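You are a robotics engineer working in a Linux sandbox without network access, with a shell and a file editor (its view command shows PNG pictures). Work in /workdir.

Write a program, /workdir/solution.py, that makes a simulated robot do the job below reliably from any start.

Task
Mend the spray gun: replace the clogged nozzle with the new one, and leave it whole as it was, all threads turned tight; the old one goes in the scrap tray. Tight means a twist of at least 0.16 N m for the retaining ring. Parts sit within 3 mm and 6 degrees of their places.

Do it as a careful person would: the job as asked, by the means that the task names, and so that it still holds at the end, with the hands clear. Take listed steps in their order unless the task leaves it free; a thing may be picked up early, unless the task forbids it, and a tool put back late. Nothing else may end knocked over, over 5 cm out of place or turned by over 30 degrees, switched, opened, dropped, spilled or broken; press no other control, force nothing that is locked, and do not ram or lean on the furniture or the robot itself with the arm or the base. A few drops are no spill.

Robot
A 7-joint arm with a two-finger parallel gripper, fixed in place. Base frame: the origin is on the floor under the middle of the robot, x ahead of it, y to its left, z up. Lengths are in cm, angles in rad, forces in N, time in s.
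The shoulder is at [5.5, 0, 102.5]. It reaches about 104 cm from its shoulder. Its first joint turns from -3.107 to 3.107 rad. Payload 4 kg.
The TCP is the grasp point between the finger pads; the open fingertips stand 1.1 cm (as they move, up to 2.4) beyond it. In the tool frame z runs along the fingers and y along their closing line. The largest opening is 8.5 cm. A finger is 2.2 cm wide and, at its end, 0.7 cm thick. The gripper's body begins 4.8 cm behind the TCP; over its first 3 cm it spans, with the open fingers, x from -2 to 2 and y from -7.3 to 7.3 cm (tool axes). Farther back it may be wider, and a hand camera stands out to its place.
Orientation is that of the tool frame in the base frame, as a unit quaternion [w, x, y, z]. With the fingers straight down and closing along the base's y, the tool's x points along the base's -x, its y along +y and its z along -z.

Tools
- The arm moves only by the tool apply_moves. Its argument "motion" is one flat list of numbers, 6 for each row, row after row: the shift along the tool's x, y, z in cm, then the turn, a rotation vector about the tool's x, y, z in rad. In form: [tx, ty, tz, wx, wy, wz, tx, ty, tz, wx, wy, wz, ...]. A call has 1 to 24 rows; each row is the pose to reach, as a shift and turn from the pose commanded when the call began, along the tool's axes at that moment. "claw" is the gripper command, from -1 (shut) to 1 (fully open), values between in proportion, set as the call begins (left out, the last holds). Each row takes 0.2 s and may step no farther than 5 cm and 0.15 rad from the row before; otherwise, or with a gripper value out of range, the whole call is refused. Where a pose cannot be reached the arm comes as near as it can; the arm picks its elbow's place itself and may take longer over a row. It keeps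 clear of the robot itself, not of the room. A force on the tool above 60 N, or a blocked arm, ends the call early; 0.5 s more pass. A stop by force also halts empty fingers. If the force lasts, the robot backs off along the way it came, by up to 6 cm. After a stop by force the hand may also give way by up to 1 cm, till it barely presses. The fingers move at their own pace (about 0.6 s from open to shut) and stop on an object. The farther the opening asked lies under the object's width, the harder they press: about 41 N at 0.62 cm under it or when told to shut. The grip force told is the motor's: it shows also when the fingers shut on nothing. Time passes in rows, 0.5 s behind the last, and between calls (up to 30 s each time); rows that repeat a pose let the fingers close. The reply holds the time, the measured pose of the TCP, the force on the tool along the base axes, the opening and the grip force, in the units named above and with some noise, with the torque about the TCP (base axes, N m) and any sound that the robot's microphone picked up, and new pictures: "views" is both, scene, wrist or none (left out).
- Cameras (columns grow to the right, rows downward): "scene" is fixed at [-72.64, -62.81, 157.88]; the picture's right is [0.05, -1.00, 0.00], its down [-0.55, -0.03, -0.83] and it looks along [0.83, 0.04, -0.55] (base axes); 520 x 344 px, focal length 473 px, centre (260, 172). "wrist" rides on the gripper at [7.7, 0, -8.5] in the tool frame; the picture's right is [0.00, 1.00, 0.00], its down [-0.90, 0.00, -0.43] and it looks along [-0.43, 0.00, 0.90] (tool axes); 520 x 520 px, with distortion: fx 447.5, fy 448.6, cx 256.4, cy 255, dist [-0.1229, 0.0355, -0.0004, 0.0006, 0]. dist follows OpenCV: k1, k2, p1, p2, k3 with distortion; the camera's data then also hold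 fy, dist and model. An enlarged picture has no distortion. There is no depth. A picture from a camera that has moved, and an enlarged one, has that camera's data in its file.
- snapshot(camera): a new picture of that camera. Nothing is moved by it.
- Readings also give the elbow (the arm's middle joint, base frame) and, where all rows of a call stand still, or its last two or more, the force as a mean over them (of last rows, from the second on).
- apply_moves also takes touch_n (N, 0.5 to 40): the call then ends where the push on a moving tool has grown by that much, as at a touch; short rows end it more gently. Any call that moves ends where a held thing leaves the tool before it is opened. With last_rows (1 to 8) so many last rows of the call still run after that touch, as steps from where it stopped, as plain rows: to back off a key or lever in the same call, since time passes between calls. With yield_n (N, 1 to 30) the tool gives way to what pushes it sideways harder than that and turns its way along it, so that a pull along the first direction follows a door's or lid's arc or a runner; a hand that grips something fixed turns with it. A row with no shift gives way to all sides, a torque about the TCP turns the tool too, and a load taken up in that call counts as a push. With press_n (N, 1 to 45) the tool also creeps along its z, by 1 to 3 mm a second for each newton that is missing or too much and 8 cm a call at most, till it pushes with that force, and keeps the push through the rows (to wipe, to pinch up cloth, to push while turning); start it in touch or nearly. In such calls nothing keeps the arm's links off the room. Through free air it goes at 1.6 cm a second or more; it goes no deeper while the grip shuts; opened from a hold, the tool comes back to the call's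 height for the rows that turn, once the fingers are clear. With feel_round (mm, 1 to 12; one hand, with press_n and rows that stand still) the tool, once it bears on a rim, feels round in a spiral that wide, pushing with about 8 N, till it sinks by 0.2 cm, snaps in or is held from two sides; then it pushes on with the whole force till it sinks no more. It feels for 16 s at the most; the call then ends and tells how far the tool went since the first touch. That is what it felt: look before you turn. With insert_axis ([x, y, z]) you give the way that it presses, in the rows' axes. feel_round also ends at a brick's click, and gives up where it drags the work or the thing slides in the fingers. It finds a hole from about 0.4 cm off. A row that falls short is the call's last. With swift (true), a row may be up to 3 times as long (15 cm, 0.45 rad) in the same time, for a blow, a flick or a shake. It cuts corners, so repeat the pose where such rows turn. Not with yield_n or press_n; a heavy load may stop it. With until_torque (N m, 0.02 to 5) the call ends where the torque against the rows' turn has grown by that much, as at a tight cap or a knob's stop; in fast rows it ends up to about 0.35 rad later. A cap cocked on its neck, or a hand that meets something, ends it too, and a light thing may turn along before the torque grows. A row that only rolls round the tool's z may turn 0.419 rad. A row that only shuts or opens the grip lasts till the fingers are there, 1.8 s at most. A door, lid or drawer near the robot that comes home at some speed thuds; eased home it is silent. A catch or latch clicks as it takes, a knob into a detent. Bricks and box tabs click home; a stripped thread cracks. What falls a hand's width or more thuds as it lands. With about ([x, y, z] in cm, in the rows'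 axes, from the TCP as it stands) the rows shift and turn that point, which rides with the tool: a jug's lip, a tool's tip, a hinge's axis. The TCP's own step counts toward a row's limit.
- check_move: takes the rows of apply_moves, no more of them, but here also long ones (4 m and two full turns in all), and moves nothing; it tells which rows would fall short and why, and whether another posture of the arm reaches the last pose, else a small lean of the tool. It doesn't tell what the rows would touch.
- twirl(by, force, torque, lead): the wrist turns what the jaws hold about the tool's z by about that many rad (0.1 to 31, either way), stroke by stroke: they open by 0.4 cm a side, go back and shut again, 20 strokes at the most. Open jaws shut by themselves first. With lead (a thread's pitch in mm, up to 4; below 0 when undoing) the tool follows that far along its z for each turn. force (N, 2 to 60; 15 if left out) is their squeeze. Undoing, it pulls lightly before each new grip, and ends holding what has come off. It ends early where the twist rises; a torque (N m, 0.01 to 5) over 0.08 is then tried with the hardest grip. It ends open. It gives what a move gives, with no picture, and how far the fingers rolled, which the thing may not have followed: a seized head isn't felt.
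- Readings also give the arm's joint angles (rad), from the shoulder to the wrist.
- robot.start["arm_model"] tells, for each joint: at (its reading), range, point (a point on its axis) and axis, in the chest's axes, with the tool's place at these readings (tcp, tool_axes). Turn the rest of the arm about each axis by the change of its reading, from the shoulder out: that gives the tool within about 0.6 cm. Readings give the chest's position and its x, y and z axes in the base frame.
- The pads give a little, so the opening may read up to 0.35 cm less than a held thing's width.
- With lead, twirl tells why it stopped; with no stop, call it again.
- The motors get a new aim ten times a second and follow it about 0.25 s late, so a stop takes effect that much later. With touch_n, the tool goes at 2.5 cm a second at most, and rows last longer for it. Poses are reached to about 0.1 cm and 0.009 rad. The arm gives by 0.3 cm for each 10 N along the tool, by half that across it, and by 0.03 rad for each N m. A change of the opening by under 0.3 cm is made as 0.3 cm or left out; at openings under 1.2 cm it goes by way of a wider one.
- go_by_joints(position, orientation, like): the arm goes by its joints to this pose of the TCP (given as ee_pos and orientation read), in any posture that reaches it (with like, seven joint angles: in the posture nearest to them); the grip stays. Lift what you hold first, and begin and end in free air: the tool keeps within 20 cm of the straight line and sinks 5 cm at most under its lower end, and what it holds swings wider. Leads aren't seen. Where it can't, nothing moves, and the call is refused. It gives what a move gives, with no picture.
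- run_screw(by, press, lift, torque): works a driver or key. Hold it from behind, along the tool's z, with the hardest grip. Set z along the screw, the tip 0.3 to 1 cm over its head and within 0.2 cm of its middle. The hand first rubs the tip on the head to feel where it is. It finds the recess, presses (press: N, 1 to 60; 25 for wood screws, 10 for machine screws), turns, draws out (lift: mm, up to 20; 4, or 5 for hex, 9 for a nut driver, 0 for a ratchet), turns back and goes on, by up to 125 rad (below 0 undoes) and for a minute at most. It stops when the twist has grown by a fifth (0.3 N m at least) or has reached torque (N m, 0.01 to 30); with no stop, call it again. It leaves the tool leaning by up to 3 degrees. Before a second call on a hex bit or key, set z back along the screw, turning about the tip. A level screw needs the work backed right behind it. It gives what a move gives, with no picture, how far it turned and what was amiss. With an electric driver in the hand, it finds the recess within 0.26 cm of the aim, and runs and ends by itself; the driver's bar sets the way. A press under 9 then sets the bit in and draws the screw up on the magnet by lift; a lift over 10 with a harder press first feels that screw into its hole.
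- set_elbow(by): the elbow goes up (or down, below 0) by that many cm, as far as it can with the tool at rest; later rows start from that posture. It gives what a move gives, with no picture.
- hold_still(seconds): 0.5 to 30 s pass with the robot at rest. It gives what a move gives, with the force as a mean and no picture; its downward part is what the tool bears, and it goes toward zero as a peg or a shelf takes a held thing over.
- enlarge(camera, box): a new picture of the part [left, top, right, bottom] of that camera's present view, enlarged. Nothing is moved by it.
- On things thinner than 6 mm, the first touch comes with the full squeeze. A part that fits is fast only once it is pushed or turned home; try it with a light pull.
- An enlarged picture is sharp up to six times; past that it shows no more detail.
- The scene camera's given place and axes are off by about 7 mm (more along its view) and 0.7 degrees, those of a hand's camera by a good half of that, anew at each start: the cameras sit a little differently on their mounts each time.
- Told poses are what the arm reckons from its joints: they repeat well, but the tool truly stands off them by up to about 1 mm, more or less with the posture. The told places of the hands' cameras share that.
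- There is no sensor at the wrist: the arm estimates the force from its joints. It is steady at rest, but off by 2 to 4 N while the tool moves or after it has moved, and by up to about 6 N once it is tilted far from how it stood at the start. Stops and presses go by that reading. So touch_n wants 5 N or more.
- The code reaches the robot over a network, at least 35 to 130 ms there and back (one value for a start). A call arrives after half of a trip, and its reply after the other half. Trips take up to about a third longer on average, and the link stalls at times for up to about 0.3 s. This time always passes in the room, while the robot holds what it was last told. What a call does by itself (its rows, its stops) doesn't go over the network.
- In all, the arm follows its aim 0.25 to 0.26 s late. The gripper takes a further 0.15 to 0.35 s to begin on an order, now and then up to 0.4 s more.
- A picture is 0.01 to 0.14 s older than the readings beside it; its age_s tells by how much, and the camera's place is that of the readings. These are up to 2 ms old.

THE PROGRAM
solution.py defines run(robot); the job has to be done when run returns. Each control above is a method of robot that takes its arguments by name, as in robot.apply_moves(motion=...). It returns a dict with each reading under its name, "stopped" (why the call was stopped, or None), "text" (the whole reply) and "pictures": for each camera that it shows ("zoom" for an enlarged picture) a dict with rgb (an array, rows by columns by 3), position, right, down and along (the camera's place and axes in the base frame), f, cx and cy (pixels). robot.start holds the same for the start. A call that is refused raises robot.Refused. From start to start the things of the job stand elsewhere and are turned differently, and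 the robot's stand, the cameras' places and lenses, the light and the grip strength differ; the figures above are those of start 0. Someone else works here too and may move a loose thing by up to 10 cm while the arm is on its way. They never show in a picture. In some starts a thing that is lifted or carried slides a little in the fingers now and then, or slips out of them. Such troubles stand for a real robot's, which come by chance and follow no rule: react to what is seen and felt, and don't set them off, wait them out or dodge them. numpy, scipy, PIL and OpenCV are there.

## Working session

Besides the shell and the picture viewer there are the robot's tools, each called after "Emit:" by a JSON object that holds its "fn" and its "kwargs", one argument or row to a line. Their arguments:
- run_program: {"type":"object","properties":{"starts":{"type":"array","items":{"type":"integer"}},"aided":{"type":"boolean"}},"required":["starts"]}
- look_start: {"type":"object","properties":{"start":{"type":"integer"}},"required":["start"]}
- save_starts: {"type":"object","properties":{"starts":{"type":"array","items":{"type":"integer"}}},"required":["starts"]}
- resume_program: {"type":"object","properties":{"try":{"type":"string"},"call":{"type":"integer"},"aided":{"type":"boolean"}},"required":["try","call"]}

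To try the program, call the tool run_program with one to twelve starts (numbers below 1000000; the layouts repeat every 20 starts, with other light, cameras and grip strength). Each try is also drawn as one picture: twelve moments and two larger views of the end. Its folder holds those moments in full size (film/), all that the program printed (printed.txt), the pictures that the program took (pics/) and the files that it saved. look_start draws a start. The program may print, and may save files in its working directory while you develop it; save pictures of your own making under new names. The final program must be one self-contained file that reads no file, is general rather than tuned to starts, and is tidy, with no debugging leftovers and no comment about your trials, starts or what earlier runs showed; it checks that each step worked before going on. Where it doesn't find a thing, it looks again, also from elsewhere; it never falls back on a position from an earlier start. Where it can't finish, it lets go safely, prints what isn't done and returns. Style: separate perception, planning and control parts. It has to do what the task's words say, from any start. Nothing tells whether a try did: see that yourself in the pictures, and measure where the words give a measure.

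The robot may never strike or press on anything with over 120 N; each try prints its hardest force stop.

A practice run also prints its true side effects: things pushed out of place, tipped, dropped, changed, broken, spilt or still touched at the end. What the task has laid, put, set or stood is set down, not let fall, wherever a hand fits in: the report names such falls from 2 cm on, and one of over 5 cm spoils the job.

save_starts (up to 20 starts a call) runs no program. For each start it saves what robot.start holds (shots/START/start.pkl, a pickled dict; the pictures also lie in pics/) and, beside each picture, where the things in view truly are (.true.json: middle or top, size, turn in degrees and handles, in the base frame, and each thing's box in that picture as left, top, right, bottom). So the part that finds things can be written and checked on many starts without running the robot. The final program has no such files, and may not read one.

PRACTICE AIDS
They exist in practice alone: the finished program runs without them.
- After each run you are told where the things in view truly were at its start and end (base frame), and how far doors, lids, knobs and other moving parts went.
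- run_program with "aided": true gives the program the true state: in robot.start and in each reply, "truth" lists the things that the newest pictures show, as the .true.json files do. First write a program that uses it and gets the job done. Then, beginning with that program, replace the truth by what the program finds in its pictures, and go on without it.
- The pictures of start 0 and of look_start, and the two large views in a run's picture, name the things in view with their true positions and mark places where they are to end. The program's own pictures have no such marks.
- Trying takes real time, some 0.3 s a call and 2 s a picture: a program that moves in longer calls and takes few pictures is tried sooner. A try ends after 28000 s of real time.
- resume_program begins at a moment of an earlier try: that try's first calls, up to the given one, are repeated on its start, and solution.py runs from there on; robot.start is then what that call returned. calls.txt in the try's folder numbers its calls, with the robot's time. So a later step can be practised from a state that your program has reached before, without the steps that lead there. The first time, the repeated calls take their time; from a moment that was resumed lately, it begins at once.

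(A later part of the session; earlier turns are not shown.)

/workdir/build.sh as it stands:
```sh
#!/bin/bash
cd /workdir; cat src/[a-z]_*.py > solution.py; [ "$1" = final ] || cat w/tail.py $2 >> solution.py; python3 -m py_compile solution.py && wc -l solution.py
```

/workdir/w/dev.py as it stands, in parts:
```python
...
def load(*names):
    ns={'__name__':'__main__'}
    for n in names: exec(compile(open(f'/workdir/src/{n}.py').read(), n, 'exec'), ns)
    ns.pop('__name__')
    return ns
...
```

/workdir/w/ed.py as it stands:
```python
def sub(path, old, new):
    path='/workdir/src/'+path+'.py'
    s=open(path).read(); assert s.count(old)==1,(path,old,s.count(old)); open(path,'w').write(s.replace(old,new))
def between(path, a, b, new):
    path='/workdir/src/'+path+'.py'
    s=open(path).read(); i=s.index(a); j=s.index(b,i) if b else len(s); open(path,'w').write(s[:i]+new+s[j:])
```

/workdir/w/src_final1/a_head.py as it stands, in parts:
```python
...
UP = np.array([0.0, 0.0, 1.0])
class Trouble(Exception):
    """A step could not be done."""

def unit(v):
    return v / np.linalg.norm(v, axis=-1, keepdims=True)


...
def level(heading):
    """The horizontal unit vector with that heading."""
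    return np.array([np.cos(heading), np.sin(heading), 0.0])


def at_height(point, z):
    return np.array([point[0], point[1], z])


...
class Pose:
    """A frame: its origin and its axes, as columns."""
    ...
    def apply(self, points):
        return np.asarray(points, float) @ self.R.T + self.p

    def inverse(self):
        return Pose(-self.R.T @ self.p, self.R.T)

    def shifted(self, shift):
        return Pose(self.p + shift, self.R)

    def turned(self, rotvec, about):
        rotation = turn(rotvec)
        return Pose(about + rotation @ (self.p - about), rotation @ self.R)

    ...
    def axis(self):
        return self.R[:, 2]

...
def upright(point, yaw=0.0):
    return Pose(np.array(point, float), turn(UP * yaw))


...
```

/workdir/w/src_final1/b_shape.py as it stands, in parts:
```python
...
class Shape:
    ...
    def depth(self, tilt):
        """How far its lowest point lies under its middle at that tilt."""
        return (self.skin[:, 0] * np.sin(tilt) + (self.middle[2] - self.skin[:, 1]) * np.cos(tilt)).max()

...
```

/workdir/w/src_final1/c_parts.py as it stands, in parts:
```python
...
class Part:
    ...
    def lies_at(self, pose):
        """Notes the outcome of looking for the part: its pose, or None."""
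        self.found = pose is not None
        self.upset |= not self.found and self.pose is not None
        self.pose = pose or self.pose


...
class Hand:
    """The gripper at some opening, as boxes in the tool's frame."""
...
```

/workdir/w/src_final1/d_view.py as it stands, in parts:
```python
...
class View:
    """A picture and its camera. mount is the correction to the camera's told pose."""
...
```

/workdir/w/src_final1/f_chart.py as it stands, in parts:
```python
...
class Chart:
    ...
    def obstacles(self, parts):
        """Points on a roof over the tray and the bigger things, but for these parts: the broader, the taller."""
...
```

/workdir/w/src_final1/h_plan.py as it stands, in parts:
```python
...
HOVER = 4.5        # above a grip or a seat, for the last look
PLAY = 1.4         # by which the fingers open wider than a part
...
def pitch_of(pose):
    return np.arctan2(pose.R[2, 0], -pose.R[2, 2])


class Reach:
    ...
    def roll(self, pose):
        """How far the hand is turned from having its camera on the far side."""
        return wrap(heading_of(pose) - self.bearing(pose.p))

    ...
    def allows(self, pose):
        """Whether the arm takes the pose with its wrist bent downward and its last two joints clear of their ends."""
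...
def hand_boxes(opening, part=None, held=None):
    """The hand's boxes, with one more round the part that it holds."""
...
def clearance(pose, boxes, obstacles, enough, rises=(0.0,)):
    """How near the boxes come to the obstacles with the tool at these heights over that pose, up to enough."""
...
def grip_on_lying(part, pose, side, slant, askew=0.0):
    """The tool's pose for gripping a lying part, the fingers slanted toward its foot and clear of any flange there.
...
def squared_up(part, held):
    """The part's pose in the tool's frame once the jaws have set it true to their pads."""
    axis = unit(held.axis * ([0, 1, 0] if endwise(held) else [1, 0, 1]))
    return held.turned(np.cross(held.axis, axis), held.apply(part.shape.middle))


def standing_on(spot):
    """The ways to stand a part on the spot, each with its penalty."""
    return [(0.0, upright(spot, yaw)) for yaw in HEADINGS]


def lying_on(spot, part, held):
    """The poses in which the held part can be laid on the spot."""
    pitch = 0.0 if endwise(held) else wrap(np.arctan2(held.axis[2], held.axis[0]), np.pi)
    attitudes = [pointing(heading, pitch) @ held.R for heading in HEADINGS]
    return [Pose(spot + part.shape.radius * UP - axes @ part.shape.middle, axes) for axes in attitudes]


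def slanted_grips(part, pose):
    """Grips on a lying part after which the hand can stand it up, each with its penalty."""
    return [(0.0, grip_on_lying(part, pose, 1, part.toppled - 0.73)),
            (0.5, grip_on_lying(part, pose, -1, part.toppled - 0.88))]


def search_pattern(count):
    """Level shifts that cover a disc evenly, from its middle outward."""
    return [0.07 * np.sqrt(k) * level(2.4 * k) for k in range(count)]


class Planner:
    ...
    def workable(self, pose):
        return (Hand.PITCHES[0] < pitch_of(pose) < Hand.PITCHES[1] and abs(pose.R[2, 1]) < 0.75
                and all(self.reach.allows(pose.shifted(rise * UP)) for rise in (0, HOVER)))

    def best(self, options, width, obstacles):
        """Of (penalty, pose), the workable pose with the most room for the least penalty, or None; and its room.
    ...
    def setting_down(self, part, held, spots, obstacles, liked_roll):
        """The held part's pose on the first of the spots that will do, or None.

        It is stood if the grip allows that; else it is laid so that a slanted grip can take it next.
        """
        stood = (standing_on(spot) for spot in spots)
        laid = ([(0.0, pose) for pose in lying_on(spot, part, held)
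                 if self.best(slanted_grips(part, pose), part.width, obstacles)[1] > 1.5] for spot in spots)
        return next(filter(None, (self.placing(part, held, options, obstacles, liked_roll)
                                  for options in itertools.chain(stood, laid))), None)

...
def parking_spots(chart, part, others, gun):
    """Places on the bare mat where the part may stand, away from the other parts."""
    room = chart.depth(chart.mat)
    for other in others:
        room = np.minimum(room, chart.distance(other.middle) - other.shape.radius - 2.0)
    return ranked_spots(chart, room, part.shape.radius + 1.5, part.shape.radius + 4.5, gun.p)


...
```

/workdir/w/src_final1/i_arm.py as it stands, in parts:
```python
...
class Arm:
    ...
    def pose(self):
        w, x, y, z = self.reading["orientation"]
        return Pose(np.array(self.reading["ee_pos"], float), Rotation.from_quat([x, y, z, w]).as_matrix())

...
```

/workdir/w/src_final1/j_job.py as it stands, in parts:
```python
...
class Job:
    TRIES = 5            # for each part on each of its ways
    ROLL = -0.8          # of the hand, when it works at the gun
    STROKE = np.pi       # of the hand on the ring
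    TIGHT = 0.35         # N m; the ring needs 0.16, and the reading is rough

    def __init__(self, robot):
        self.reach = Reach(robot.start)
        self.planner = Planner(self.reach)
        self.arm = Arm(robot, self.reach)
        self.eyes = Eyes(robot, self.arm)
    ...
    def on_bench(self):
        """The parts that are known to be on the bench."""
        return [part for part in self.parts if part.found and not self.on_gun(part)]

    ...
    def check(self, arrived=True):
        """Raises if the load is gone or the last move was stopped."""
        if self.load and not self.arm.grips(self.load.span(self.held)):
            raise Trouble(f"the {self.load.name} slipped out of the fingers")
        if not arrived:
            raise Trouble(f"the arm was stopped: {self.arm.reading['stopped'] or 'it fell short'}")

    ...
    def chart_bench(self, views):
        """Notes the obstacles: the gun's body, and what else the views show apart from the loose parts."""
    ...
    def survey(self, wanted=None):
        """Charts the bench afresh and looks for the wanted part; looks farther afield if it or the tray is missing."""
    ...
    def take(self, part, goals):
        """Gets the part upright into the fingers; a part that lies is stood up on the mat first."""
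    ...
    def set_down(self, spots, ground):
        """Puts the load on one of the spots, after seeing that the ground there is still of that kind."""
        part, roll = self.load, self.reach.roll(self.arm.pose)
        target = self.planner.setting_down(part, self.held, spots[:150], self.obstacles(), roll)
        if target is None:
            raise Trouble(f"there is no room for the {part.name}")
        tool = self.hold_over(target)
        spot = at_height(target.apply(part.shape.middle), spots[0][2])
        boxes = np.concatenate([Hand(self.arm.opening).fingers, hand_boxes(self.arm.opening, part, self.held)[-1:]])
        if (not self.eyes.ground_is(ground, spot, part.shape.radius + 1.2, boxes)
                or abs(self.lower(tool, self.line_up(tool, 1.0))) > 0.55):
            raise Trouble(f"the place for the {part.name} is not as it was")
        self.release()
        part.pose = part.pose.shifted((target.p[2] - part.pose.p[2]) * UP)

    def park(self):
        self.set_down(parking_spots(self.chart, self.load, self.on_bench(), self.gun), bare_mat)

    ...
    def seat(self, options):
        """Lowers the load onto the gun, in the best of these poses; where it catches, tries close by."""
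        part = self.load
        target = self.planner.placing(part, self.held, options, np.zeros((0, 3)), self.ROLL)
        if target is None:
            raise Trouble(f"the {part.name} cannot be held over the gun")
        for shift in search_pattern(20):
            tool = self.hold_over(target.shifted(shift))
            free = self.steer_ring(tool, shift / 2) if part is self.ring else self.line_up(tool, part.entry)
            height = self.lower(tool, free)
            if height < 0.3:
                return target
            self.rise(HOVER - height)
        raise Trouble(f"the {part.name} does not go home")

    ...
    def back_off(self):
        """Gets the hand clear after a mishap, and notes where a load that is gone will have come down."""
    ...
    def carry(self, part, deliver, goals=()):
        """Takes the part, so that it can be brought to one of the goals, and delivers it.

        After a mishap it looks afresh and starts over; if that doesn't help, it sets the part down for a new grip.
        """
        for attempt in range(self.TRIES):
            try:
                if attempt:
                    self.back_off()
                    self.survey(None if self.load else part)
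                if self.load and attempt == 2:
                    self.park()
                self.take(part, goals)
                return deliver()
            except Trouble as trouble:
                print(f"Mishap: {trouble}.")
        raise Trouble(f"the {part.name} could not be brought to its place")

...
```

Emit:
{"fn": "run_program", "kwargs": {
  "starts": [2000,2001,2002,2003,2004,2005,2006,2007,2008,2009]
}}

```text
start 2000: the program ran to its end; ended at 467 s after 249 calls; force stops 0; side effects: none; picture: runs/039_start2000/film.png
truly, at the start (base frame, cm): new nozzle middle [39.1, -49.7, 75.7], turned 118.0 degrees; air cap middle [30.4, -61.5, 84.4], turned -135.0 degrees; retaining ring middle [30.4, -61.5, 82.5], turned -135.0 degrees; scrap tray top [17.7, -74.2, 74.4], turned -135.0 degrees; masking cap middle [50.8, -31.2, 76.6], turned -135.0 degrees; masking cap middle [55.9, -31.1, 76.6], turned -135.0 degrees; masking cap middle [55.9, -26.1, 76.6], turned -135.0 degrees; medium masking plug middle [57.9, -36.9, 76.1], turned -135.0 degrees; medium masking plug middle [61.6, -33.2, 76.1], turned -135.0 degrees; large masking plug middle [63.3, -38.6, 76.1], turned -135.0 degrees
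truly, at the end (base frame, cm): new nozzle middle [30.4, -61.6, 83.2], turned 78.0 degrees; air cap middle [30.4, -61.5, 84.4], turned -134.0 degrees; retaining ring middle [30.4, -61.5, 82.5], turned -93.0 degrees; clogged nozzle middle [19.3, -72.6, 76.1], turned -150.0 degrees; scrap tray top [17.7, -74.3, 74.4], turned -135.0 degrees; leaflet middle [37.4, -80.5, 87.3], turned -135.0 degrees; scrap tray middle [17.7, -74.3, 75.5], turned -135.0 degrees; masking cap middle [50.8, -31.2, 76.6], turned -135.0 degrees; medium masking plug middle [57.9, -36.9, 76.1], turned -135.0 degrees
Done: the gun has its new nozzle and is tight; the clogged nozzle is in the scrap tray.

start 2001: the program ran to its end; ended at 718 s after 325 calls; force stops 0; side effects: none; picture: runs/039_start2001/film.png
truly, at the start (base frame, cm): new nozzle middle [18.3, -46.1, 75.7], turned -67.0 degrees; air cap middle [23.3, -54.5, 84.4], turned -135.0 degrees; retaining ring middle [23.3, -54.5, 82.5], turned -135.0 degrees; scrap tray top [10.6, -67.2, 74.4], turned -135.0 degrees
truly, at the end (base frame, cm): new nozzle middle [21.8, -46.7, 74.8], turned -144.0 degrees; air cap middle [11.3, -52.5, 75.8], turned -160.0 degrees; retaining ring middle [29.3, -43.5, 74.8], turned 23.0 degrees; clogged nozzle middle [12.3, -65.6, 76.1], turned -150.0 degrees; scrap tray middle [10.6, -67.2, 75.5], turned -135.0 degrees; leaflet middle [28.8, -73.6, 87.3], turned -138.0 degrees; medium masking plug middle [50.8, -29.8, 76.1], turned -135.0 degrees; large masking plug middle [56.2, -31.5, 76.1], turned -135.0 degrees
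Mishap: the clogged nozzle slipped out of the fingers.
Mishap: the new nozzle slipped out of the fingers.
Mishap: the new nozzle slipped out of the fingers.
Mishap: the new nozzle slipped out of the fingers.
Mishap: the new nozzle slipped out of the fingers.
Mishap: the new nozzle slipped out of the fingers.
Stopped: the new nozzle could not be brought to its place. Not done: fit the new nozzle; put the air cap back and tighten the ring.

start 2002: the program ran to its end; ended at 496 s after 266 calls; force stops 0; side effects: none; picture: runs/039_start2002/film.png
truly, at the start (base frame, cm): new nozzle middle [34.4, -54.5, 75.7], turned -167.0 degrees; air cap middle [23.3, -54.5, 84.4], turned -135.0 degrees; retaining ring middle [23.3, -54.5, 82.5], turned -135.0 degrees; scrap tray top [10.6, -67.2, 74.4], turned -135.0 degrees
truly, at the end (base frame, cm): new nozzle middle [23.3, -54.5, 83.2], turned -146.0 degrees; air cap middle [23.3, -54.5, 84.4], turned -135.0 degrees; retaining ring middle [23.3, -54.5, 82.5], turned -55.0 degrees; clogged nozzle middle [12.2, -65.6, 76.1], turned -149.0 degrees; scrap tray top [10.6, -67.2, 74.4], turned -135.0 degrees; leaflet middle [37.1, -72.4, 87.3], turned -137.0 degrees; scrap tray middle [10.6, -67.2, 75.5], turned -135.0 degrees; masking cap middle [43.8, -24.1, 76.6], turned -135.0 degrees; medium masking plug middle [50.8, -29.8, 76.1], turned -135.0 degrees; masking cap middle [48.8, -24.1, 76.6], turned -135.0 degrees
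Done: the gun has its new nozzle and is tight; the clogged nozzle is in the scrap tray.

start 2003: the program ran to its end; ended at 467 s after 258 calls; force stops 0; side effects: none; picture: runs/039_start2003/film.png
truly, at the start (base frame, cm): new nozzle middle [26.1, -33.0, 75.7], turned 165.0 degrees; air cap middle [30.4, -40.3, 84.4], turned -135.0 degrees; retaining ring middle [30.4, -40.3, 82.5], turned -135.0 degrees; scrap tray top [17.7, -53.0, 74.4], turned -135.0 degrees; scrap tray middle [17.7, -53.0, 75.5], turned -135.0 degrees
truly, at the end (base frame, cm): new nozzle middle [30.4, -40.3, 83.2], turned 125.0 degrees; air cap middle [30.4, -40.2, 84.4], turned -135.0 degrees; retaining ring middle [30.4, -40.3, 82.5], turned 178.0 degrees; clogged nozzle middle [19.4, -51.4, 76.1], turned -162.0 degrees; scrap tray top [17.7, -53.0, 74.4], turned -135.0 degrees; leaflet middle [39.3, -61.9, 87.3], turned -129.0 degrees; scrap tray middle [17.7, -53.0, 75.5], turned -135.0 degrees
Done: the gun has its new nozzle and is tight; the clogged nozzle is in the scrap tray.

start 2004: the program ran to its end; ended at 508 s after 278 calls; force stops 0; side effects: none; picture: runs/039_start2004/film.png
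truly, at the start (base frame, cm): new nozzle middle [30.5, -51.9, 75.7], turned -157.0 degrees; air cap middle [19.8, -50.9, 84.4], turned -135.0 degrees; retaining ring middle [19.8, -50.9, 82.5], turned -135.0 degrees; scrap tray top [7.1, -63.6, 74.4], turned -135.0 degrees; scrap tray middle [7.1, -63.6, 75.5], turned -135.0 degrees
truly, at the end (base frame, cm): new nozzle middle [19.8, -50.9, 83.2], turned -106.0 degrees; air cap middle [19.8, -50.9, 84.4], turned -135.0 degrees; retaining ring middle [19.8, -50.9, 82.5], turned 95.0 degrees; clogged nozzle middle [8.8, -62.1, 76.1], turned -121.0 degrees; scrap tray top [7.1, -63.6, 74.4], turned -135.0 degrees; leaflet middle [36.4, -68.1, 87.3], turned -135.0 degrees; scrap tray middle [7.1, -63.6, 75.5], turned -135.0 degrees
Done: the gun has its new nozzle and is tight; the clogged nozzle is in the scrap tray.

start 2005: the program ran to its end; ended at 529 s after 303 calls; force stops 0; side effects: none; picture: runs/039_start2005/film.png
truly, at the start (base frame, cm): new nozzle middle [40.7, -35.0, 75.7], turned -88.0 degrees; air cap middle [33.9, -50.9, 84.4], turned -135.0 degrees; retaining ring middle [33.9, -50.9, 82.5], turned -135.0 degrees; scrap tray top [21.2, -63.6, 74.4], turned -135.0 degrees; masking cap middle [54.4, -20.6, 76.6], turned -135.0 degrees; masking cap middle [59.4, -20.5, 76.6], turned -135.0 degrees; masking cap middle [59.5, -15.5, 76.6], turned -135.0 degrees; medium masking plug middle [61.4, -26.2, 76.1], turned -135.0 degrees; medium masking plug middle [65.1, -22.6, 76.1], turned -135.0 degrees; large masking plug middle [66.8, -27.9, 76.1], turned -135.0 degrees
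truly, at the end (base frame, cm): new nozzle middle [33.9, -51.0, 83.2], turned -88.0 degrees; air cap middle [33.9, -51.0, 84.4], turned -135.0 degrees; retaining ring middle [33.9, -50.9, 82.5], turned -95.0 degrees; clogged nozzle middle [22.8, -62.0, 76.1], turned -158.0 degrees; scrap tray top [21.2, -63.6, 74.4], turned -135.0 degrees; leaflet middle [51.9, -59.8, 87.3], turned -136.0 degrees; scrap tray middle [21.2, -63.6, 75.5], turned -135.0 degrees; masking cap middle [54.4, -20.6, 76.6], turned -135.0 degrees; medium masking plug middle [61.4, -26.2, 76.1], turned -135.0 degrees; masking cap middle [59.4, -20.5, 76.6], turned -135.0 degrees
Done: the gun has its new nozzle and is tight; the clogged nozzle is in the scrap tray.

start 2006: the program ran to its end; ended at 522 s after 290 calls; force stops 0; side effects: none; picture: runs/039_start2006/film.png
truly, at the start (base frame, cm): new nozzle middle [18.4, -51.1, 75.7], turned 53.0 degrees; air cap middle [33.9, -50.9, 84.4], turned -135.0 degrees; retaining ring middle [33.9, -50.9, 82.5], turned -135.0 degrees; scrap tray top [21.2, -63.6, 74.4], turned -135.0 degrees; masking cap middle [54.4, -20.6, 76.6], turned -135.0 degrees; masking cap middle [59.4, -20.5, 76.6], turned -135.0 degrees; medium masking plug middle [61.4, -26.2, 76.1], turned -135.0 degrees
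truly, at the end (base frame, cm): new nozzle middle [33.9, -50.9, 83.2], turned 53.0 degrees; air cap middle [34.0, -51.0, 84.4], turned -135.0 degrees; retaining ring middle [33.9, -50.9, 82.5], turned -93.0 degrees; clogged nozzle middle [22.9, -62.0, 76.1], turned -160.0 degrees; scrap tray top [21.2, -63.6, 74.4], turned -135.0 degrees; leaflet middle [49.4, -61.3, 87.3], turned -139.0 degrees; scrap tray middle [21.2, -63.6, 75.5], turned -135.0 degrees; masking cap middle [54.4, -20.6, 76.6], turned -135.0 degrees; medium masking plug middle [61.4, -26.2, 76.1], turned -135.0 degrees; masking cap middle [59.4, -20.5, 76.6], turned -135.0 degrees
Done: the gun has its new nozzle and is tight; the clogged nozzle is in the scrap tray.

start 2007: the program ran to its end; ended at 542 s after 316 calls; force stops 0; side effects: none; picture: runs/039_start2007/film.png
truly, at the start (base frame, cm): new nozzle middle [53.7, -32.6, 75.7], turned -114.0 degrees; air cap middle [33.9, -43.8, 84.4], turned -135.0 degrees; retaining ring middle [33.9, -43.8, 82.5], turned -135.0 degrees; scrap tray top [21.2, -56.6, 74.4], turned -135.0 degrees; scrap tray middle [21.2, -56.6, 75.5], turned -135.0 degrees
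truly, at the end (base frame, cm): new nozzle middle [34.0, -43.9, 83.2], turned -63.0 degrees; air cap middle [33.9, -43.9, 84.4], turned -135.0 degrees; retaining ring middle [33.9, -43.8, 82.5], turned 16.0 degrees; clogged nozzle middle [22.0, -55.0, 76.1], turned -110.0 degrees; scrap tray top [21.2, -56.6, 74.4], turned -135.0 degrees; leaflet middle [56.7, -52.8, 87.3], turned -136.0 degrees; scrap tray middle [21.2, -56.6, 75.5], turned -135.0 degrees; medium masking plug middle [61.4, -19.2, 76.1], turned -135.0 degrees
Done: the gun has its new nozzle and is tight; the clogged nozzle is in the scrap tray.

start 2008: the program ran to its end; ended at 484 s after 257 calls; force stops 0; side effects: none; picture: runs/039_start2008/film.png
truly, at the start (base frame, cm): new nozzle middle [16.8, -49.4, 75.7], turned -32.0 degrees; air cap middle [26.9, -50.9, 84.4], turned -135.0 degrees; retaining ring middle [26.9, -50.9, 82.5], turned -135.0 degrees; scrap tray top [14.1, -63.6, 74.4], turned -135.0 degrees; scrap tray middle [14.1, -63.6, 75.5], turned -135.0 degrees; leaflet middle [32.2, -72.7, 87.3], turned -137.0 degrees
truly, at the end (base frame, cm): new nozzle middle [26.9, -50.9, 83.2], turned 18.0 degrees; air cap middle [26.9, -50.9, 84.4], turned -134.0 degrees; retaining ring middle [26.9, -50.9, 82.5], turned 94.0 degrees; clogged nozzle middle [15.8, -62.0, 76.1], turned -161.0 degrees; scrap tray top [14.1, -63.6, 74.4], turned -135.0 degrees; leaflet middle [32.2, -72.7, 87.3], turned -137.0 degrees; scrap tray middle [14.1, -63.6, 75.5], turned -135.0 degrees; masking cap middle [47.3, -20.6, 76.6], turned -135.0 degrees; medium masking plug middle [54.4, -26.2, 76.1], turned -135.0 degrees
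Done: the gun has its new nozzle and is tight; the clogged nozzle is in the scrap tray.

start 2009: the program ran to its end; ended at 696 s after 359 calls; force stops 0; side effects: none; picture: runs/039_start2009/film.png
truly, at the start (base frame, cm): new nozzle middle [20.5, -43.2, 75.7], turned 173.0 degrees; air cap middle [26.9, -50.9, 84.4], turned -135.0 degrees; retaining ring middle [26.9, -50.9, 82.5], turned -135.0 degrees; scrap tray top [14.1, -63.6, 74.4], turned -135.0 degrees; scrap tray middle [14.1, -63.6, 75.5], turned -135.0 degrees
truly, at the end (base frame, cm): new nozzle middle [26.9, -50.9, 83.2], turned 143.0 degrees; air cap middle [26.9, -50.9, 84.4], turned 45.0 degrees; retaining ring middle [26.9, -50.9, 82.5], turned 83.0 degrees; clogged nozzle middle [14.8, -61.9, 76.1], turned -70.0 degrees; scrap tray top [14.1, -63.6, 74.4], turned -135.0 degrees; leaflet middle [41.5, -69.6, 87.3], turned -135.0 degrees; scrap tray middle [14.1, -63.6, 75.5], turned -135.0 degrees
Mishap: the air cap slipped out of the fingers.
Done: the gun has its new nozzle and is tight; the clogged nozzle is in the scrap tray.
```

```bash
cd /workdir; head -3 runs/039_start2001/calls.txt | cut -c1-250; grep -n -i "left the" runs/039_start2001/calls.txt | cut -c1-250; sed -n '175,215p' runs/039_start2001/calls.txt | cut -c1-150
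```

```text
1 0.1 s snapshot
2 0.2 s enlarge
3 5.6 s apply_moves
175 320.1 s enlarge
176 323.8 s apply_moves
177 323.9 s snapshot
178 325.8 s apply_moves
179 330.4 s apply_moves
180 332.2 s apply_moves
181 332.2 s enlarge
182 335.9 s apply_moves
183 338.6 s apply_moves
184 340.0 s apply_moves
185 342.8 s apply_moves
186 365.8 s set_elbow
187 367.4 s apply_moves
188 367.4 s enlarge
189 369.0 s apply_moves
190 369.0 s snapshot
191 371.4 s apply_moves
192 373.0 s apply_moves
193 375.4 s apply_moves
194 376.5 s apply_moves
195 378.1 s apply_moves
196 379.2 s apply_moves
197 383.8 s apply_moves
198 385.6 s apply_moves
199 387.7 s apply_moves
200 387.8 s enlarge
201 391.2 s apply_moves
202 394.0 s apply_moves
203 395.7 s apply_moves
204 398.5 s apply_moves
205 406.1 s set_elbow
206 409.7 s apply_moves
207 410.9 s apply_moves
208 413.7 s apply_moves
209 415.2 s apply_moves
210 419.8 s apply_moves
211 419.9 s snapshot
212 420.1 s enlarge
213 424.6 s apply_moves
214 424.7 s snapshot
215 426.5 s apply_moves
```

View /workdir/runs/039_start2001/film.png

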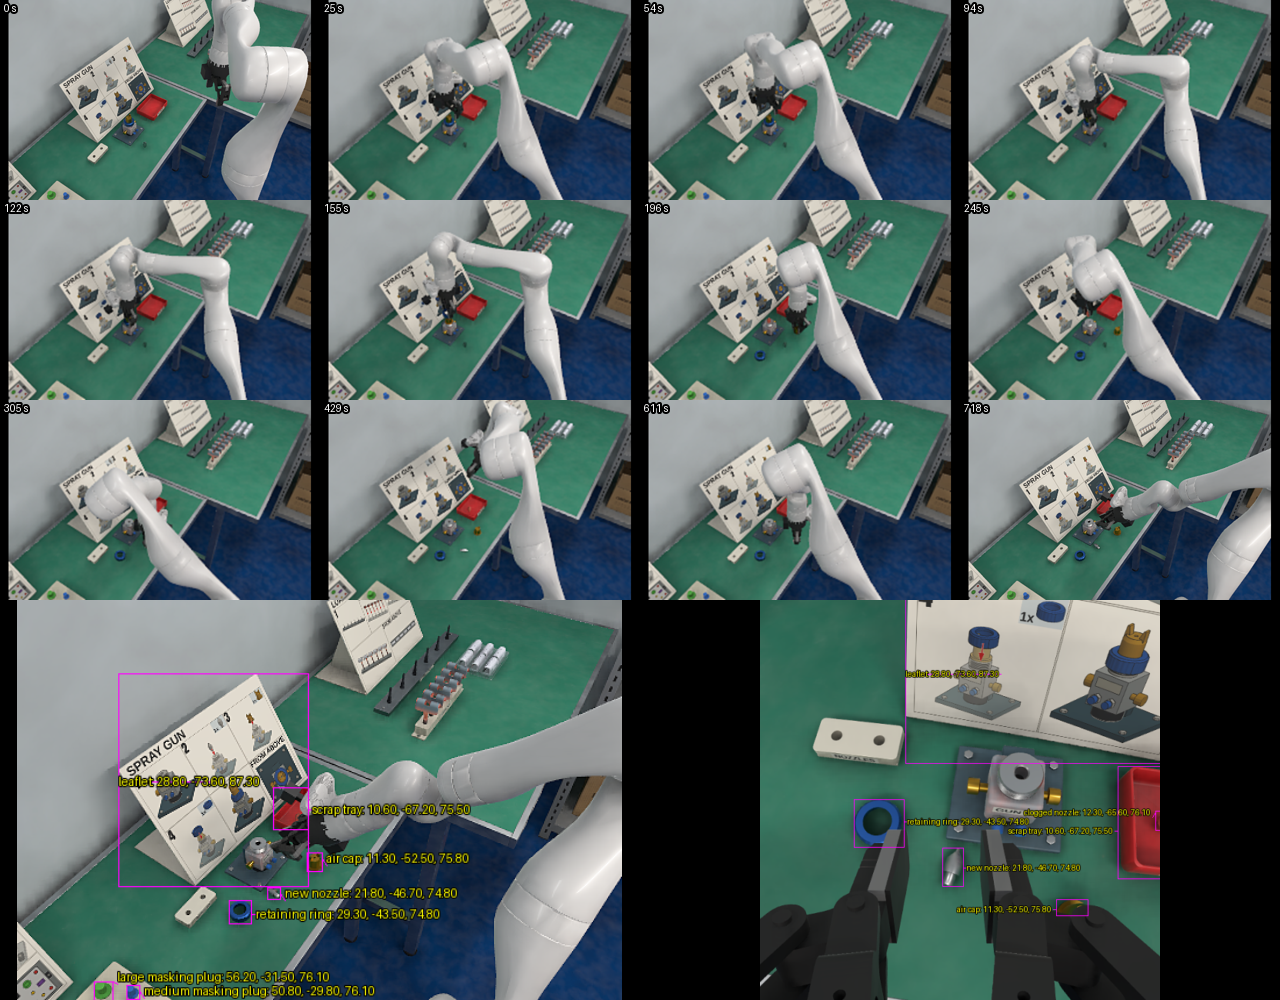

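```bash
cd /workdir; awk 'NR>=215 {printf "%s:%s:%s ", $1,$2,substr($4,1,2)}' runs/039_start2001/calls.txt; echo; ls runs/039_start2001/pics/*.png | xargs -n1 basename | tail -62 | tr '\n' ' '; ./build.sh
```

```text
215:426.5:ap 216:426.6:sn 217:428.9:ap 218:433.4:ap 219:435.6:ap 220:435.7:en 221:439.2:ap 222:442.0:ap 223:443.2:ap 224:445.9:ap 225:471.8:se 226:473.0:ap 227:473.1:en 228:474.7:ap 229:474.8:sn 230:477.2:ap 231:478.6:ap 232:480.8:ap 233:481.9:ap 234:483.5:ap 235:484.9:ap 236:485.0:en 237:488.4:ap 238:491.2:ap 239:492.3:ap 240:495.1:ap 241:520.2:ap 242:520.3:en 243:522.0:ap 244:522.1:sn 245:524.5:ap 246:525.5:ap 247:526.8:ap 248:529.4:ap 249:530.5:ap 250:532.1:ap 251:533.1:ap 252:533.2:en 253:536.0:ap 254:538.8:ap 255:540.5:ap 256:543.3:ap 257:567.2:ap 258:567.3:en 259:568.8:ap 260:568.9:sn 261:571.3:ap 262:572.8:ap 263:575.3:ap 264:576.4:ap 265:578.0:ap 266:579.0:ap 267:579.1:en 268:582.1:ap 269:584.9:ap 270:586.3:ap 271:589.0:ap 272:611.1:ap 273:611.1:en 274:612.6:ap 275:612.7:sn 276:615.1:ap 277:616.4:ap 278:618.9:ap 279:620.1:ap 280:621.6:ap 281:623.7:ap 282:623.7:en 283:627.2:ap 284:630.0:ap 285:631.1:ap 286:633.9:ap 287:637.3:ap 288:640.8:ap 289:641.8:ap 290:644.6:ap 291:646.2:ap 292:648.7:ap 293:648.8:sn 294:649.0:en 295:652.7:ap 296:652.8:sn 297:653.0:en 298:656.9:ap 299:656.9:sn 300:658.8:ap 301:661.8:ap 302:661.9:en 303:664.8:ap 304:667.6:ap 305:668.8:ap 306:671.5:ap 307:681.3:ap 308:681.4:en 309:682.9:ap 310:682.9:sn 311:685.3:ap 312:686.7:ap 313:689.3:ap 314:690.5:ap 315:692.1:ap 316:694.1:ap 317:694.1:en 318:697.9:ap 319:700.7:ap 320:702.0:ap 321:704.8:ap 322:709.6:ap 323:710.7:ap 324:713.5:ap 325:718.1:ap 
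014_zoom.png 018_zoom.png 021_zoom.png 023_zoom.png 027_wrist.png 029_wrist.png 030_zoom.png 033_wrist.png 101_zoom.png 104_wrist.png 114_zoom.png 122_zoom.png 124_wrist.png 135_zoom.png 145_wrist.png 147_wrist.png 149_wrist.png 153_zoom.png 160_zoom.png 162_wrist.png 172_zoom.png 182_wrist.png 183_zoom.png 185_wrist.png 186_zoom.png 188_wrist.png 193_zoom.png 204_wrist.png 205_zoom.png 207_wrist.png 208_zoom.png 211_wrist.png 215_zoom.png 224_zoom.png 226_wrist.png 237_zoom.png 249_wrist.png 250_zoom.png 252_wrist.png 254_wrist.png 259_zoom.png 267_zoom.png 269_wrist.png 276_zoom.png 283_zoom.png 285_wrist.png 293_zoom.png 300_zoom.png 302_wrist.png 309_zoom.png 316_zoom.png 318_wrist.png 325_zoom.png 337_wrist.png 338_zoom.png 340_wrist.png 341_zoom.png 343_wrist.png 346_zoom.png 353_zoom.png 355_wrist.png 362_zoom.png 1702 solution.py
```

Emit:
{"fn": "run_program", "kwargs": {
  "starts": [2001],
  "aided": true
}}

```text
start 2001: the program ran to its end; ended at 503 s after 291 calls; force stops 0; side effects: none; picture: runs/040_start2001/film.png
truly, at the start (base frame, cm): new nozzle middle [18.3, -46.1, 75.7], turned -67.0 degrees; air cap middle [23.3, -54.5, 84.4], turned -135.0 degrees; retaining ring middle [23.3, -54.5, 82.5], turned -135.0 degrees; scrap tray top [10.6, -67.2, 74.4], turned -135.0 degrees
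truly, at the end (base frame, cm): new nozzle middle [23.3, -54.5, 83.2], turned -97.0 degrees; air cap middle [23.4, -54.4, 84.4], turned -135.0 degrees; retaining ring middle [23.3, -54.5, 82.5], turned 72.0 degrees; clogged nozzle middle [12.3, -65.6, 76.1], turned -149.0 degrees; scrap tray top [10.6, -67.2, 74.4], turned -135.0 degrees; leaflet middle [28.8, -73.6, 87.3], turned -138.0 degrees; scrap tray middle [10.6, -67.2, 75.5], turned -135.0 degrees; medium masking plug middle [50.8, -29.8, 76.1], turned -135.0 degrees
Done: the gun has its new nozzle and is tight; the clogged nozzle is in the scrap tray.
```

```bash
cd /workdir; python3 - <<'E'
import cv2,numpy as np,glob
fs=[f for f in sorted(glob.glob('runs/039_start2001/pics/*_zoom.png')) if int(f.split('/')[-1][:3])>=172]
T=[]
for f in fs:
    im=cv2.resize(cv2.imread(f),(220,220)); cv2.putText(im,f.split('/')[-1][:3],(3,18),0,0.6,(0,255,255),2); T.append(im)
while len(T)%7: T.append(T[0]*0)
cv2.imwrite('w/m.png',np.vstack([np.hstack(T[i:i+7]) for i in range(0,len(T),7)]))
E
```

```text
(no output)
```

View /workdir/w/m.png

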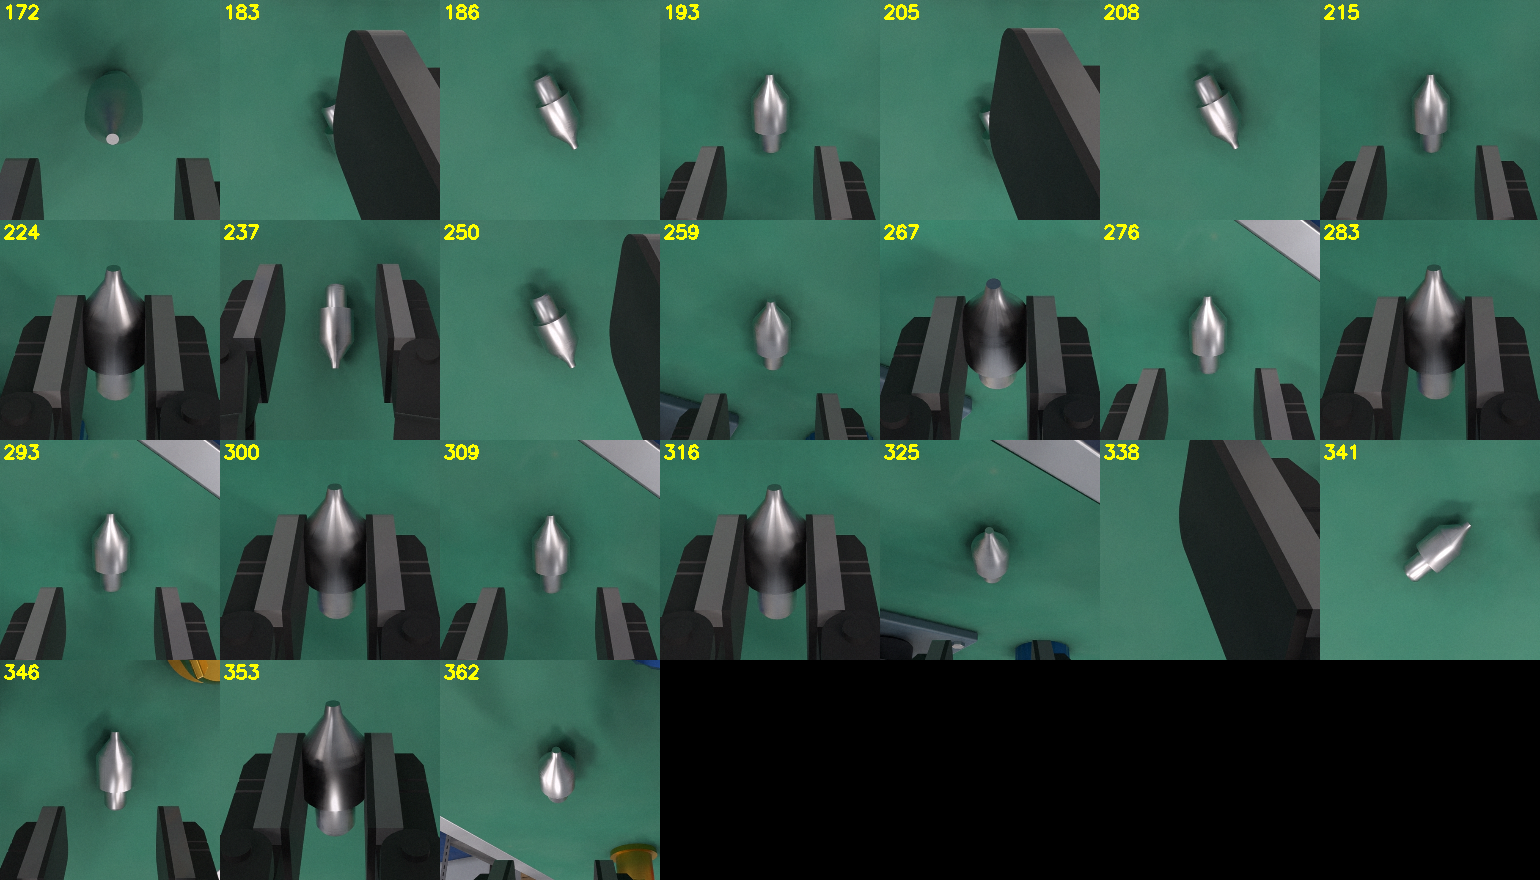

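```bash
cd /workdir; cat > w/loop.py <<'E'
import pickle,sys,numpy as np,glob,re,time
from multiprocessing import Pool
exec(''.join(open(f).read() for f in sorted(glob.glob('/workdir/src/[a-z]_*.py'))))
def setup(r):
    L=pickle.load(open(r+'/log.pkl','rb'))
    g=[l for l in open(r+'/trace.txt') if 'GUN' in l][0]
    gp=np.array(eval(re.search(r'p=(\[.*?\])',g).group(1))); gy=np.radians(float(re.search(r'yaw=([-\d.]+)',g).group(1)))
    for i,(n,kw,res) in enumerate(L):
        if n=='fit': k=i; cam=kw['camera']
    told=list([x for x in L[:k] if x[2].get('pictures')][-1][2]['pictures'].values())[0]
    mount=View(told).told.inverse()@Pose(*cam)
    snaps=[res for n,kw,res in L if n=='snapshot' and 'survey' in kw['tag']][:3]
    class R: start=L[0][2]
    job=Job(R); job.gun=upright(gp,gy)
    t=[t for s in snaps for t in s['truth'] if t['name']=='new nozzle'][-1]
    job.new.lies_at(upright(at_height(t['centre'],job.mat)))
    job.chart_bench([View(s['pictures']['wrist'],mount) for s in snaps])
    for p in (job.ring,job.cap): p.lies_at(upright(parking_spots(job.chart,p,job.on_bench(),job.gun)[0]))
    return job
def one(r):
    job=setup(r); rng=np.random.default_rng(0); out=[]; slow=0
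    for part in (job.new,job.new,job.new,job.cap,job.cap):
        keep=part.pose; part.found=False
        spots=parking_spots(job.chart,part,job.on_bench(),job.gun); sp=spots[rng.integers(0,min(200,len(spots)))]
        m=sp+UP*part.shape.depth(part.toppled)
        part.lies_at(upright(m-part.shape.middle,rng.uniform(0,6)).turned(part.toppled*level(rng.uniform(0,6.28)),m)); s=''
        for k in range(7):
            grip=job.planner.grip(part,job.obstacles(part),0,())
            if grip is None: s+='X'; break
            held=squared_up(part,grip.inverse()@part.pose); part.found=False; t=time.time()
            tg=job.planner.setting_down(part,held,parking_spots(job.chart,part,job.on_bench(),job.gun)[:150],job.obstacles(),job.reach.roll(grip)); slow=max(slow,time.time()-t)
            if tg is None: s+='R'; break
            if not tg.lying: s+='S'; break
            s+='l'; m=at_height(tg.apply(part.shape.middle)+rng.normal(0,0.25,3),job.mat+part.shape.depth(part.toppled))
            part.lies_at(upright(m-part.shape.middle).turned(part.toppled*level(np.arctan2(tg.axis[1],tg.axis[0])+np.pi/2+rng.normal(0,0.05)),m))
        out.append(s); part.lies_at(keep)
    return r[-3:],out,round(slow)
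if __name__=='__main__':
    with Pool(8) as p:
        for x in p.map(one,sorted(glob.glob('/workdir/runs/03[48]_*'))): print(*x)
E
nproc; time OMP_NUM_THREADS=1 python3 w/loop.py
```

```text
2
144 ['lS', 'S', 'lS', 'llS', 'lS'] 31
145 ['lS', 'lS', 'lS', 'lS', 'lS'] 30
146 ['lS', 'lS', 'lS', 'lS', 'lS'] 73
147 ['lS', 'X', 'lS', 'lS', 'lS'] 57
148 ['lS', 'llS', 'lS', 'lS', 'lS'] 47
149 ['X', 'lllS', 'lS', 'X', 'lS'] 13
150 ['lS', 'llS', 'lS', 'lS', 'lS'] 8
151 ['lS', 'lS', 'lS', 'lS', 'lS'] 30
152 ['lS', 'llS', 'lS', 'lS', 'lS'] 22
153 ['lS', 'X', 'lS', 'lS', 'lS'] 35
154 ['lS', 'lS', 'lS', 'X', 'lS'] 44
155 ['lS', 'lS', 'lS', 'lS', 'lS'] 47
157 ['lS', 'lS', 'lS', 'lS', 'lS'] 79
158 ['lS', 'lS', 'lS', 'lS', 'lS'] 44
159 ['lS', 'llS', 'lS', 'X', 'lS'] 22
160 ['lS', 'llS', 'lS', 'lS', 'lS'] 35
161 ['lS', 'llS', 'lS', 'lS', 'lS'] 13
162 ['lS', 'llS', 'lS', 'lS', 'lllS'] 46
163 ['lS', 'lS', 'lS', 'lS', 'lS'] 29
176 ['lS', 'llS', 'X', 'X', 'lS'] 70
real	6m18.893s
user	12m22.354s
sys	0m3.796s
```

```bash
cd /workdir/w; cat > e7.py <<'E'
from ed import *
sub('a_head','''def unit(v):''','''class Slip(Trouble):
    """A part has left the fingers."""


def unit(v):''')
sub('j_job','raise Trouble(f"the {self.load.name} slipped','raise Slip(f"the {self.load.name} slipped')
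sub('j_job','''    TRIES = 5            # for each part on each of its ways
''','''    TRIES = 30           # for each part on each of its ways,
    SETBACKS = 5         # and how many in a row may fail otherwise than by a slip
''')
between('j_job','''        for attempt in range(self.TRIES):''','''        raise Trouble(f"the {part.name} could not be brought''','''        setbacks = 0
        for attempt in range(self.TRIES):
            try:
                if attempt:
                    self.back_off()
                    self.survey(None if self.load else part)
                if self.load and setbacks == 2:
                    self.park()
                self.take(part, goals)
                return deliver()
            except Trouble as trouble:
                print(f"Mishap: {trouble}.")
                setbacks = 0 if isinstance(trouble, Slip) else setbacks + 1
                if setbacks == self.SETBACKS:
                    break
''')
sub('h_plan','''def search_pattern(count):''','''def hand_is_above(pose):
    """Whether the hand's body is above its fingertips with the tool at that pose."""
    return Hand.PITCHES[0] < pitch_of(pose) < Hand.PITCHES[1] and abs(pose.R[2, 1]) < 0.75


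def search_pattern(count):''')
sub('h_plan','''        return (Hand.PITCHES[0] < pitch_of(pose) < Hand.PITCHES[1] and abs(pose.R[2, 1]) < 0.75
                and all(self.reach.allows(pose.shifted(rise * UP)) for rise in (0, HOVER)))
''','''        return hand_is_above(pose) and all(self.reach.allows(pose.shifted(rise * UP)) for rise in (0, HOVER))
''')
between('h_plan','''        It is stood if the grip allows that;''','''        return next(filter(None, (self.placing''','''        It is stood if the grip allows that; else it is laid so that a slanted grip can take it next,
        even if it comes to lie a little askew.
        """
        def handy(pose, spot):
            return all(self.best(slanted_grips(part, pose.turned(askew * UP, spot)), part.width, obstacles)[1] > 1.0
                       for askew in (0.0, -0.2, 0.2))

        stood = (standing_on(spot) for spot in spots if hand_is_above(held.inverse()))
        laid = ([(0.0, pose) for pose in lying_on(spot, part, held) if handy(pose, spot)] for spot in spots)
''')
E
python3 e7.py; cat > xcase.py <<'E'
from loop import *
def one(r):
    job=setup(r); rng=np.random.default_rng(1); out=[]; n=0
    for part in (job.new,)*12+(job.cap,)*6:
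        keep=part.pose; part.found=False
        spots=parking_spots(job.chart,part,job.on_bench(),job.gun); sp=spots[rng.integers(0,min(200,len(spots)))]
        m=sp+UP*part.shape.depth(part.toppled)
        part.lies_at(upright(m-part.shape.middle,rng.uniform(0,6)).turned(part.toppled*level(rng.uniform(0,6.28)),m))
        ob=job.obstacles(part)
        if job.planner.grip(part,ob,0,()) is None:
            front=level(job.gun.yaw+np.pi/2); front*=np.sign(front@(job.reach.shoulder-job.gun.p)); side=np.cross(UP,front); d=m-job.gun.p
            b=hand_boxes(part.width+PLAY); why=[]
            for s in (-1,1):
                p=grip_on_lying(part,part.pose,s,0); why.append((job.planner.workable(p),[i for i in range(len(b)) if clearance(p,b[i:i+1],ob,2,np.arange(0,10,1.5))<0.16]))
            out.append(f"{r[-3:]} {part.name} front {d@front:.0f} side {d@side:.0f} dir {np.degrees(np.arctan2(part.pose.axis@side,part.pose.axis@front)):.0f} {why}")
        part.lies_at(keep)
    return out
if __name__=='__main__':
    with Pool(2) as p:
        for x in p.map(one,sorted(glob.glob('/workdir/runs/03[48]_*'))):
            for l in x: print(l)
E
time OMP_NUM_THREADS=1 python3 xcase.py
```

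```text
144 new nozzle front -11 side -7 dir -78 [(True, [1, 2, 6, 7]), (True, [4, 5, 6, 7, 8])]
144 new nozzle front -11 side -7 dir -107 [(True, [1, 2, 6, 7, 8]), (True, [4, 5, 6, 7])]
144 air cap front -7 side 9 dir -5 [(False, [5]), (True, [2])]
145 air cap front -9 side 18 dir 157 [(False, [4, 5, 6, 7]), (False, [1, 2, 6, 7])]
148 new nozzle front -8 side -6 dir 145 [(True, [0, 1, 5, 6, 7, 8]), (False, [2, 3, 4, 6, 7, 8])]
149 new nozzle front -11 side -8 dir -77 [(True, [2, 6, 7]), (True, [5, 6, 7])]
149 new nozzle front -11 side -8 dir -106 [(True, [2, 6, 7, 8]), (True, [5, 6, 7])]
149 air cap front -11 side -9 dir 78 [(True, [4, 5, 6, 7]), (True, [1, 2, 6, 7])]
153 new nozzle front -9 side -1 dir -50 [(False, [2, 6, 7, 8]), (True, [5, 6, 7, 8])]
155 new nozzle front 2 side 9 dir -173 [(True, [0, 1, 2, 6, 7]), (True, [3, 4, 5, 6, 7])]
157 new nozzle front -11 side -7 dir -78 [(True, [1, 2, 6, 7]), (True, [4, 5, 6, 7, 8])]
157 new nozzle front -11 side -7 dir -106 [(True, [1, 2, 6, 7]), (True, [4, 5, 6, 7])]
157 air cap front -11 side 4 dir -1 [(False, []), (True, [8])]
159 new nozzle front -9 side -5 dir 145 [(True, [5, 6, 7, 8]), (False, [2, 6, 7, 8])]
160 new nozzle front -6 side 9 dir -174 [(False, [2, 8]), (False, [5, 8])]
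161 new nozzle front -5 side -9 dir -113 [(True, [2, 6, 7]), (True, [5, 6, 7])]
162 new nozzle front -4 side 9 dir 145 [(True, [1, 2]), (False, [4, 5])]
163 new nozzle front -7 side -8 dir -173 [(True, [4, 5, 6, 8]), (False, [1, 2, 6])]
176 new nozzle front -10 side 3 dir -50 [(False, [2, 6, 7, 8]), (True, [5, 6, 7, 8])]
real	0m31.762s
user	0m55.056s
sys	0m2.674s
```

```bash
cd /workdir; time OMP_NUM_THREADS=1 python3 w/loop.py
```

```text
144 ['lS', 'S', 'lS', 'R', 'lS'] 79
145 ['lS', 'lS', 'lS', 'lS', 'lS'] 49
146 ['lS', 'lS', 'lS', 'R', 'lS'] 83
147 ['lS', 'X', 'lS', 'R', 'R'] 81
148 ['lS', 'lS', 'lS', 'lS', 'lS'] 66
149 ['X', 'lS', 'lS', 'S', 'lS'] 95
150 ['lS', 'lS', 'X', 'lS', 'lS'] 31
151 ['lS', 'lS', 'lS', 'lS', 'lS'] 44
152 ['lS', 'lS', 'lS', 'X', 'X'] 39
153 ['lS', 'X', 'lS', 'lS', 'lS'] 37
154 ['lS', 'lS', 'lS', 'X', 'lS'] 44
155 ['lS', 'lS', 'lS', 'lS', 'lS'] 88
157 ['lS', 'lS', 'lS', 'lS', 'lS'] 80
158 ['lS', 'lS', 'lS', 'lS', 'lS'] 44
159 ['lS', 'lS', 'lS', 'lS', 'lS'] 22
160 ['lS', 'lS', 'lS', 'lS', 'lS'] 36
161 ['lS', 'lS', 'lS', 'lS', 'lS'] 99
162 ['lS', 'lS', 'lS', 'lS', 'lS'] 58
163 ['lS', 'lS', 'lS', 'lS', 'lS'] 53
176 ['lS', 'lS', 'lS', 'lS', 'lS'] 76
real	9m5.432s
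user	17m36.009s
sys	0m4.165s
```

```bash
cd /workdir/w; cat > e8.py <<'E'
from ed import *
between('h_plan','''        It is stood if the grip allows that;''','''        return next(filter(None, (self.placing''','''        It is stood if the grip allows that; else it is laid so that a slanted grip can take it next,
        if possible with some leeway in how it comes to lie.
        """
        def handy(pose, spot, leeway):
            return all(self.best(slanted_grips(part, pose.turned(askew * UP, spot)), part.width, obstacles)[1] > 1.0
                       for askew in {0.0, -leeway, leeway})

        spots = spots[:700:1 + min(len(spots) // 100, 6)]
        stood = (standing_on(spot) for spot in spots if hand_is_above(held.inverse()))
        laid = ([(0.0, pose) for pose in lying_on(spot, part, held) if handy(pose, spot, leeway)]
                for leeway in (0.2, 0.0) for spot in spots)
''')
sub('j_job','''        part, roll = self.load, self.reach.roll(self.arm.pose)
        target = self.planner.setting_down(part, self.held, spots[:150], self.obstacles(), roll)
''','''        part = self.load
        target = self.planner.setting_down(part, self.held, spots, self.obstacles(), self.reach.roll(self.arm.pose))
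''')
E
python3 e8.py; sed -i 's/job.gun)\[:150\],job.obst/job.gun),job.obst/; s/if tg is None: s+=.R.; break/if tg is None: s+="R"; break\n            dist.append(round(float(np.linalg.norm((tg.p-job.gun.p)[:2]))))/; s/out=\[\]; slow=0/out=[]; slow=0; dist=[]/; s/round(slow)$/round(slow),max(dist),len(spots)/' loop.py; cd ..; time OMP_NUM_THREADS=1 python3 w/loop.py
```

```text
144 ['lS', 'S', 'lS', 'lS', 'lS'] 20 16 819
145 ['lS', 'lS', 'lS', 'lS', 'lS'] 11 16 585
146 ['lS', 'lS', 'lS', 'R', 'lS'] 70 16 621
147 ['lS', 'X', 'lS', 'llS', 'lS'] 47 14 734
148 ['lS', 'lS', 'lS', 'lS', 'lS'] 12 17 700
149 ['X', 'lS', 'lS', 'S', 'lS'] 15 14 765
150 ['lS', 'lS', 'X', 'lS', 'lS'] 10 14 648
151 ['lS', 'lS', 'lS', 'lS', 'lS'] 17 17 710
152 ['lS', 'lS', 'lS', 'X', 'X'] 11 15 660
153 ['lS', 'X', 'lS', 'lS', 'lS'] 17 16 685
154 ['lS', 'lS', 'lS', 'X', 'lS'] 15 16 595
155 ['lS', 'lS', 'lS', 'lS', 'lS'] 15 12 648
157 ['lS', 'lS', 'lS', 'lS', 'lS'] 20 16 777
158 ['lS', 'lS', 'lS', 'lS', 'lS'] 8 18 686
159 ['lS', 'lS', 'lS', 'lS', 'lS'] 10 14 742
160 ['lS', 'lS', 'lS', 'lS', 'lS'] 11 15 624
161 ['lS', 'lS', 'lS', 'llS', 'lS'] 17 15 619
162 ['lS', 'lS', 'lS', 'lS', 'lS'] 22 17 767
163 ['lS', 'lS', 'lS', 'lS', 'lS'] 10 13 709
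176 ['lS', 'lS', 'lS', 'lS', 'lS'] 30 16 767
real	3m15.095s
user	6m10.106s
sys	0m2.705s
```

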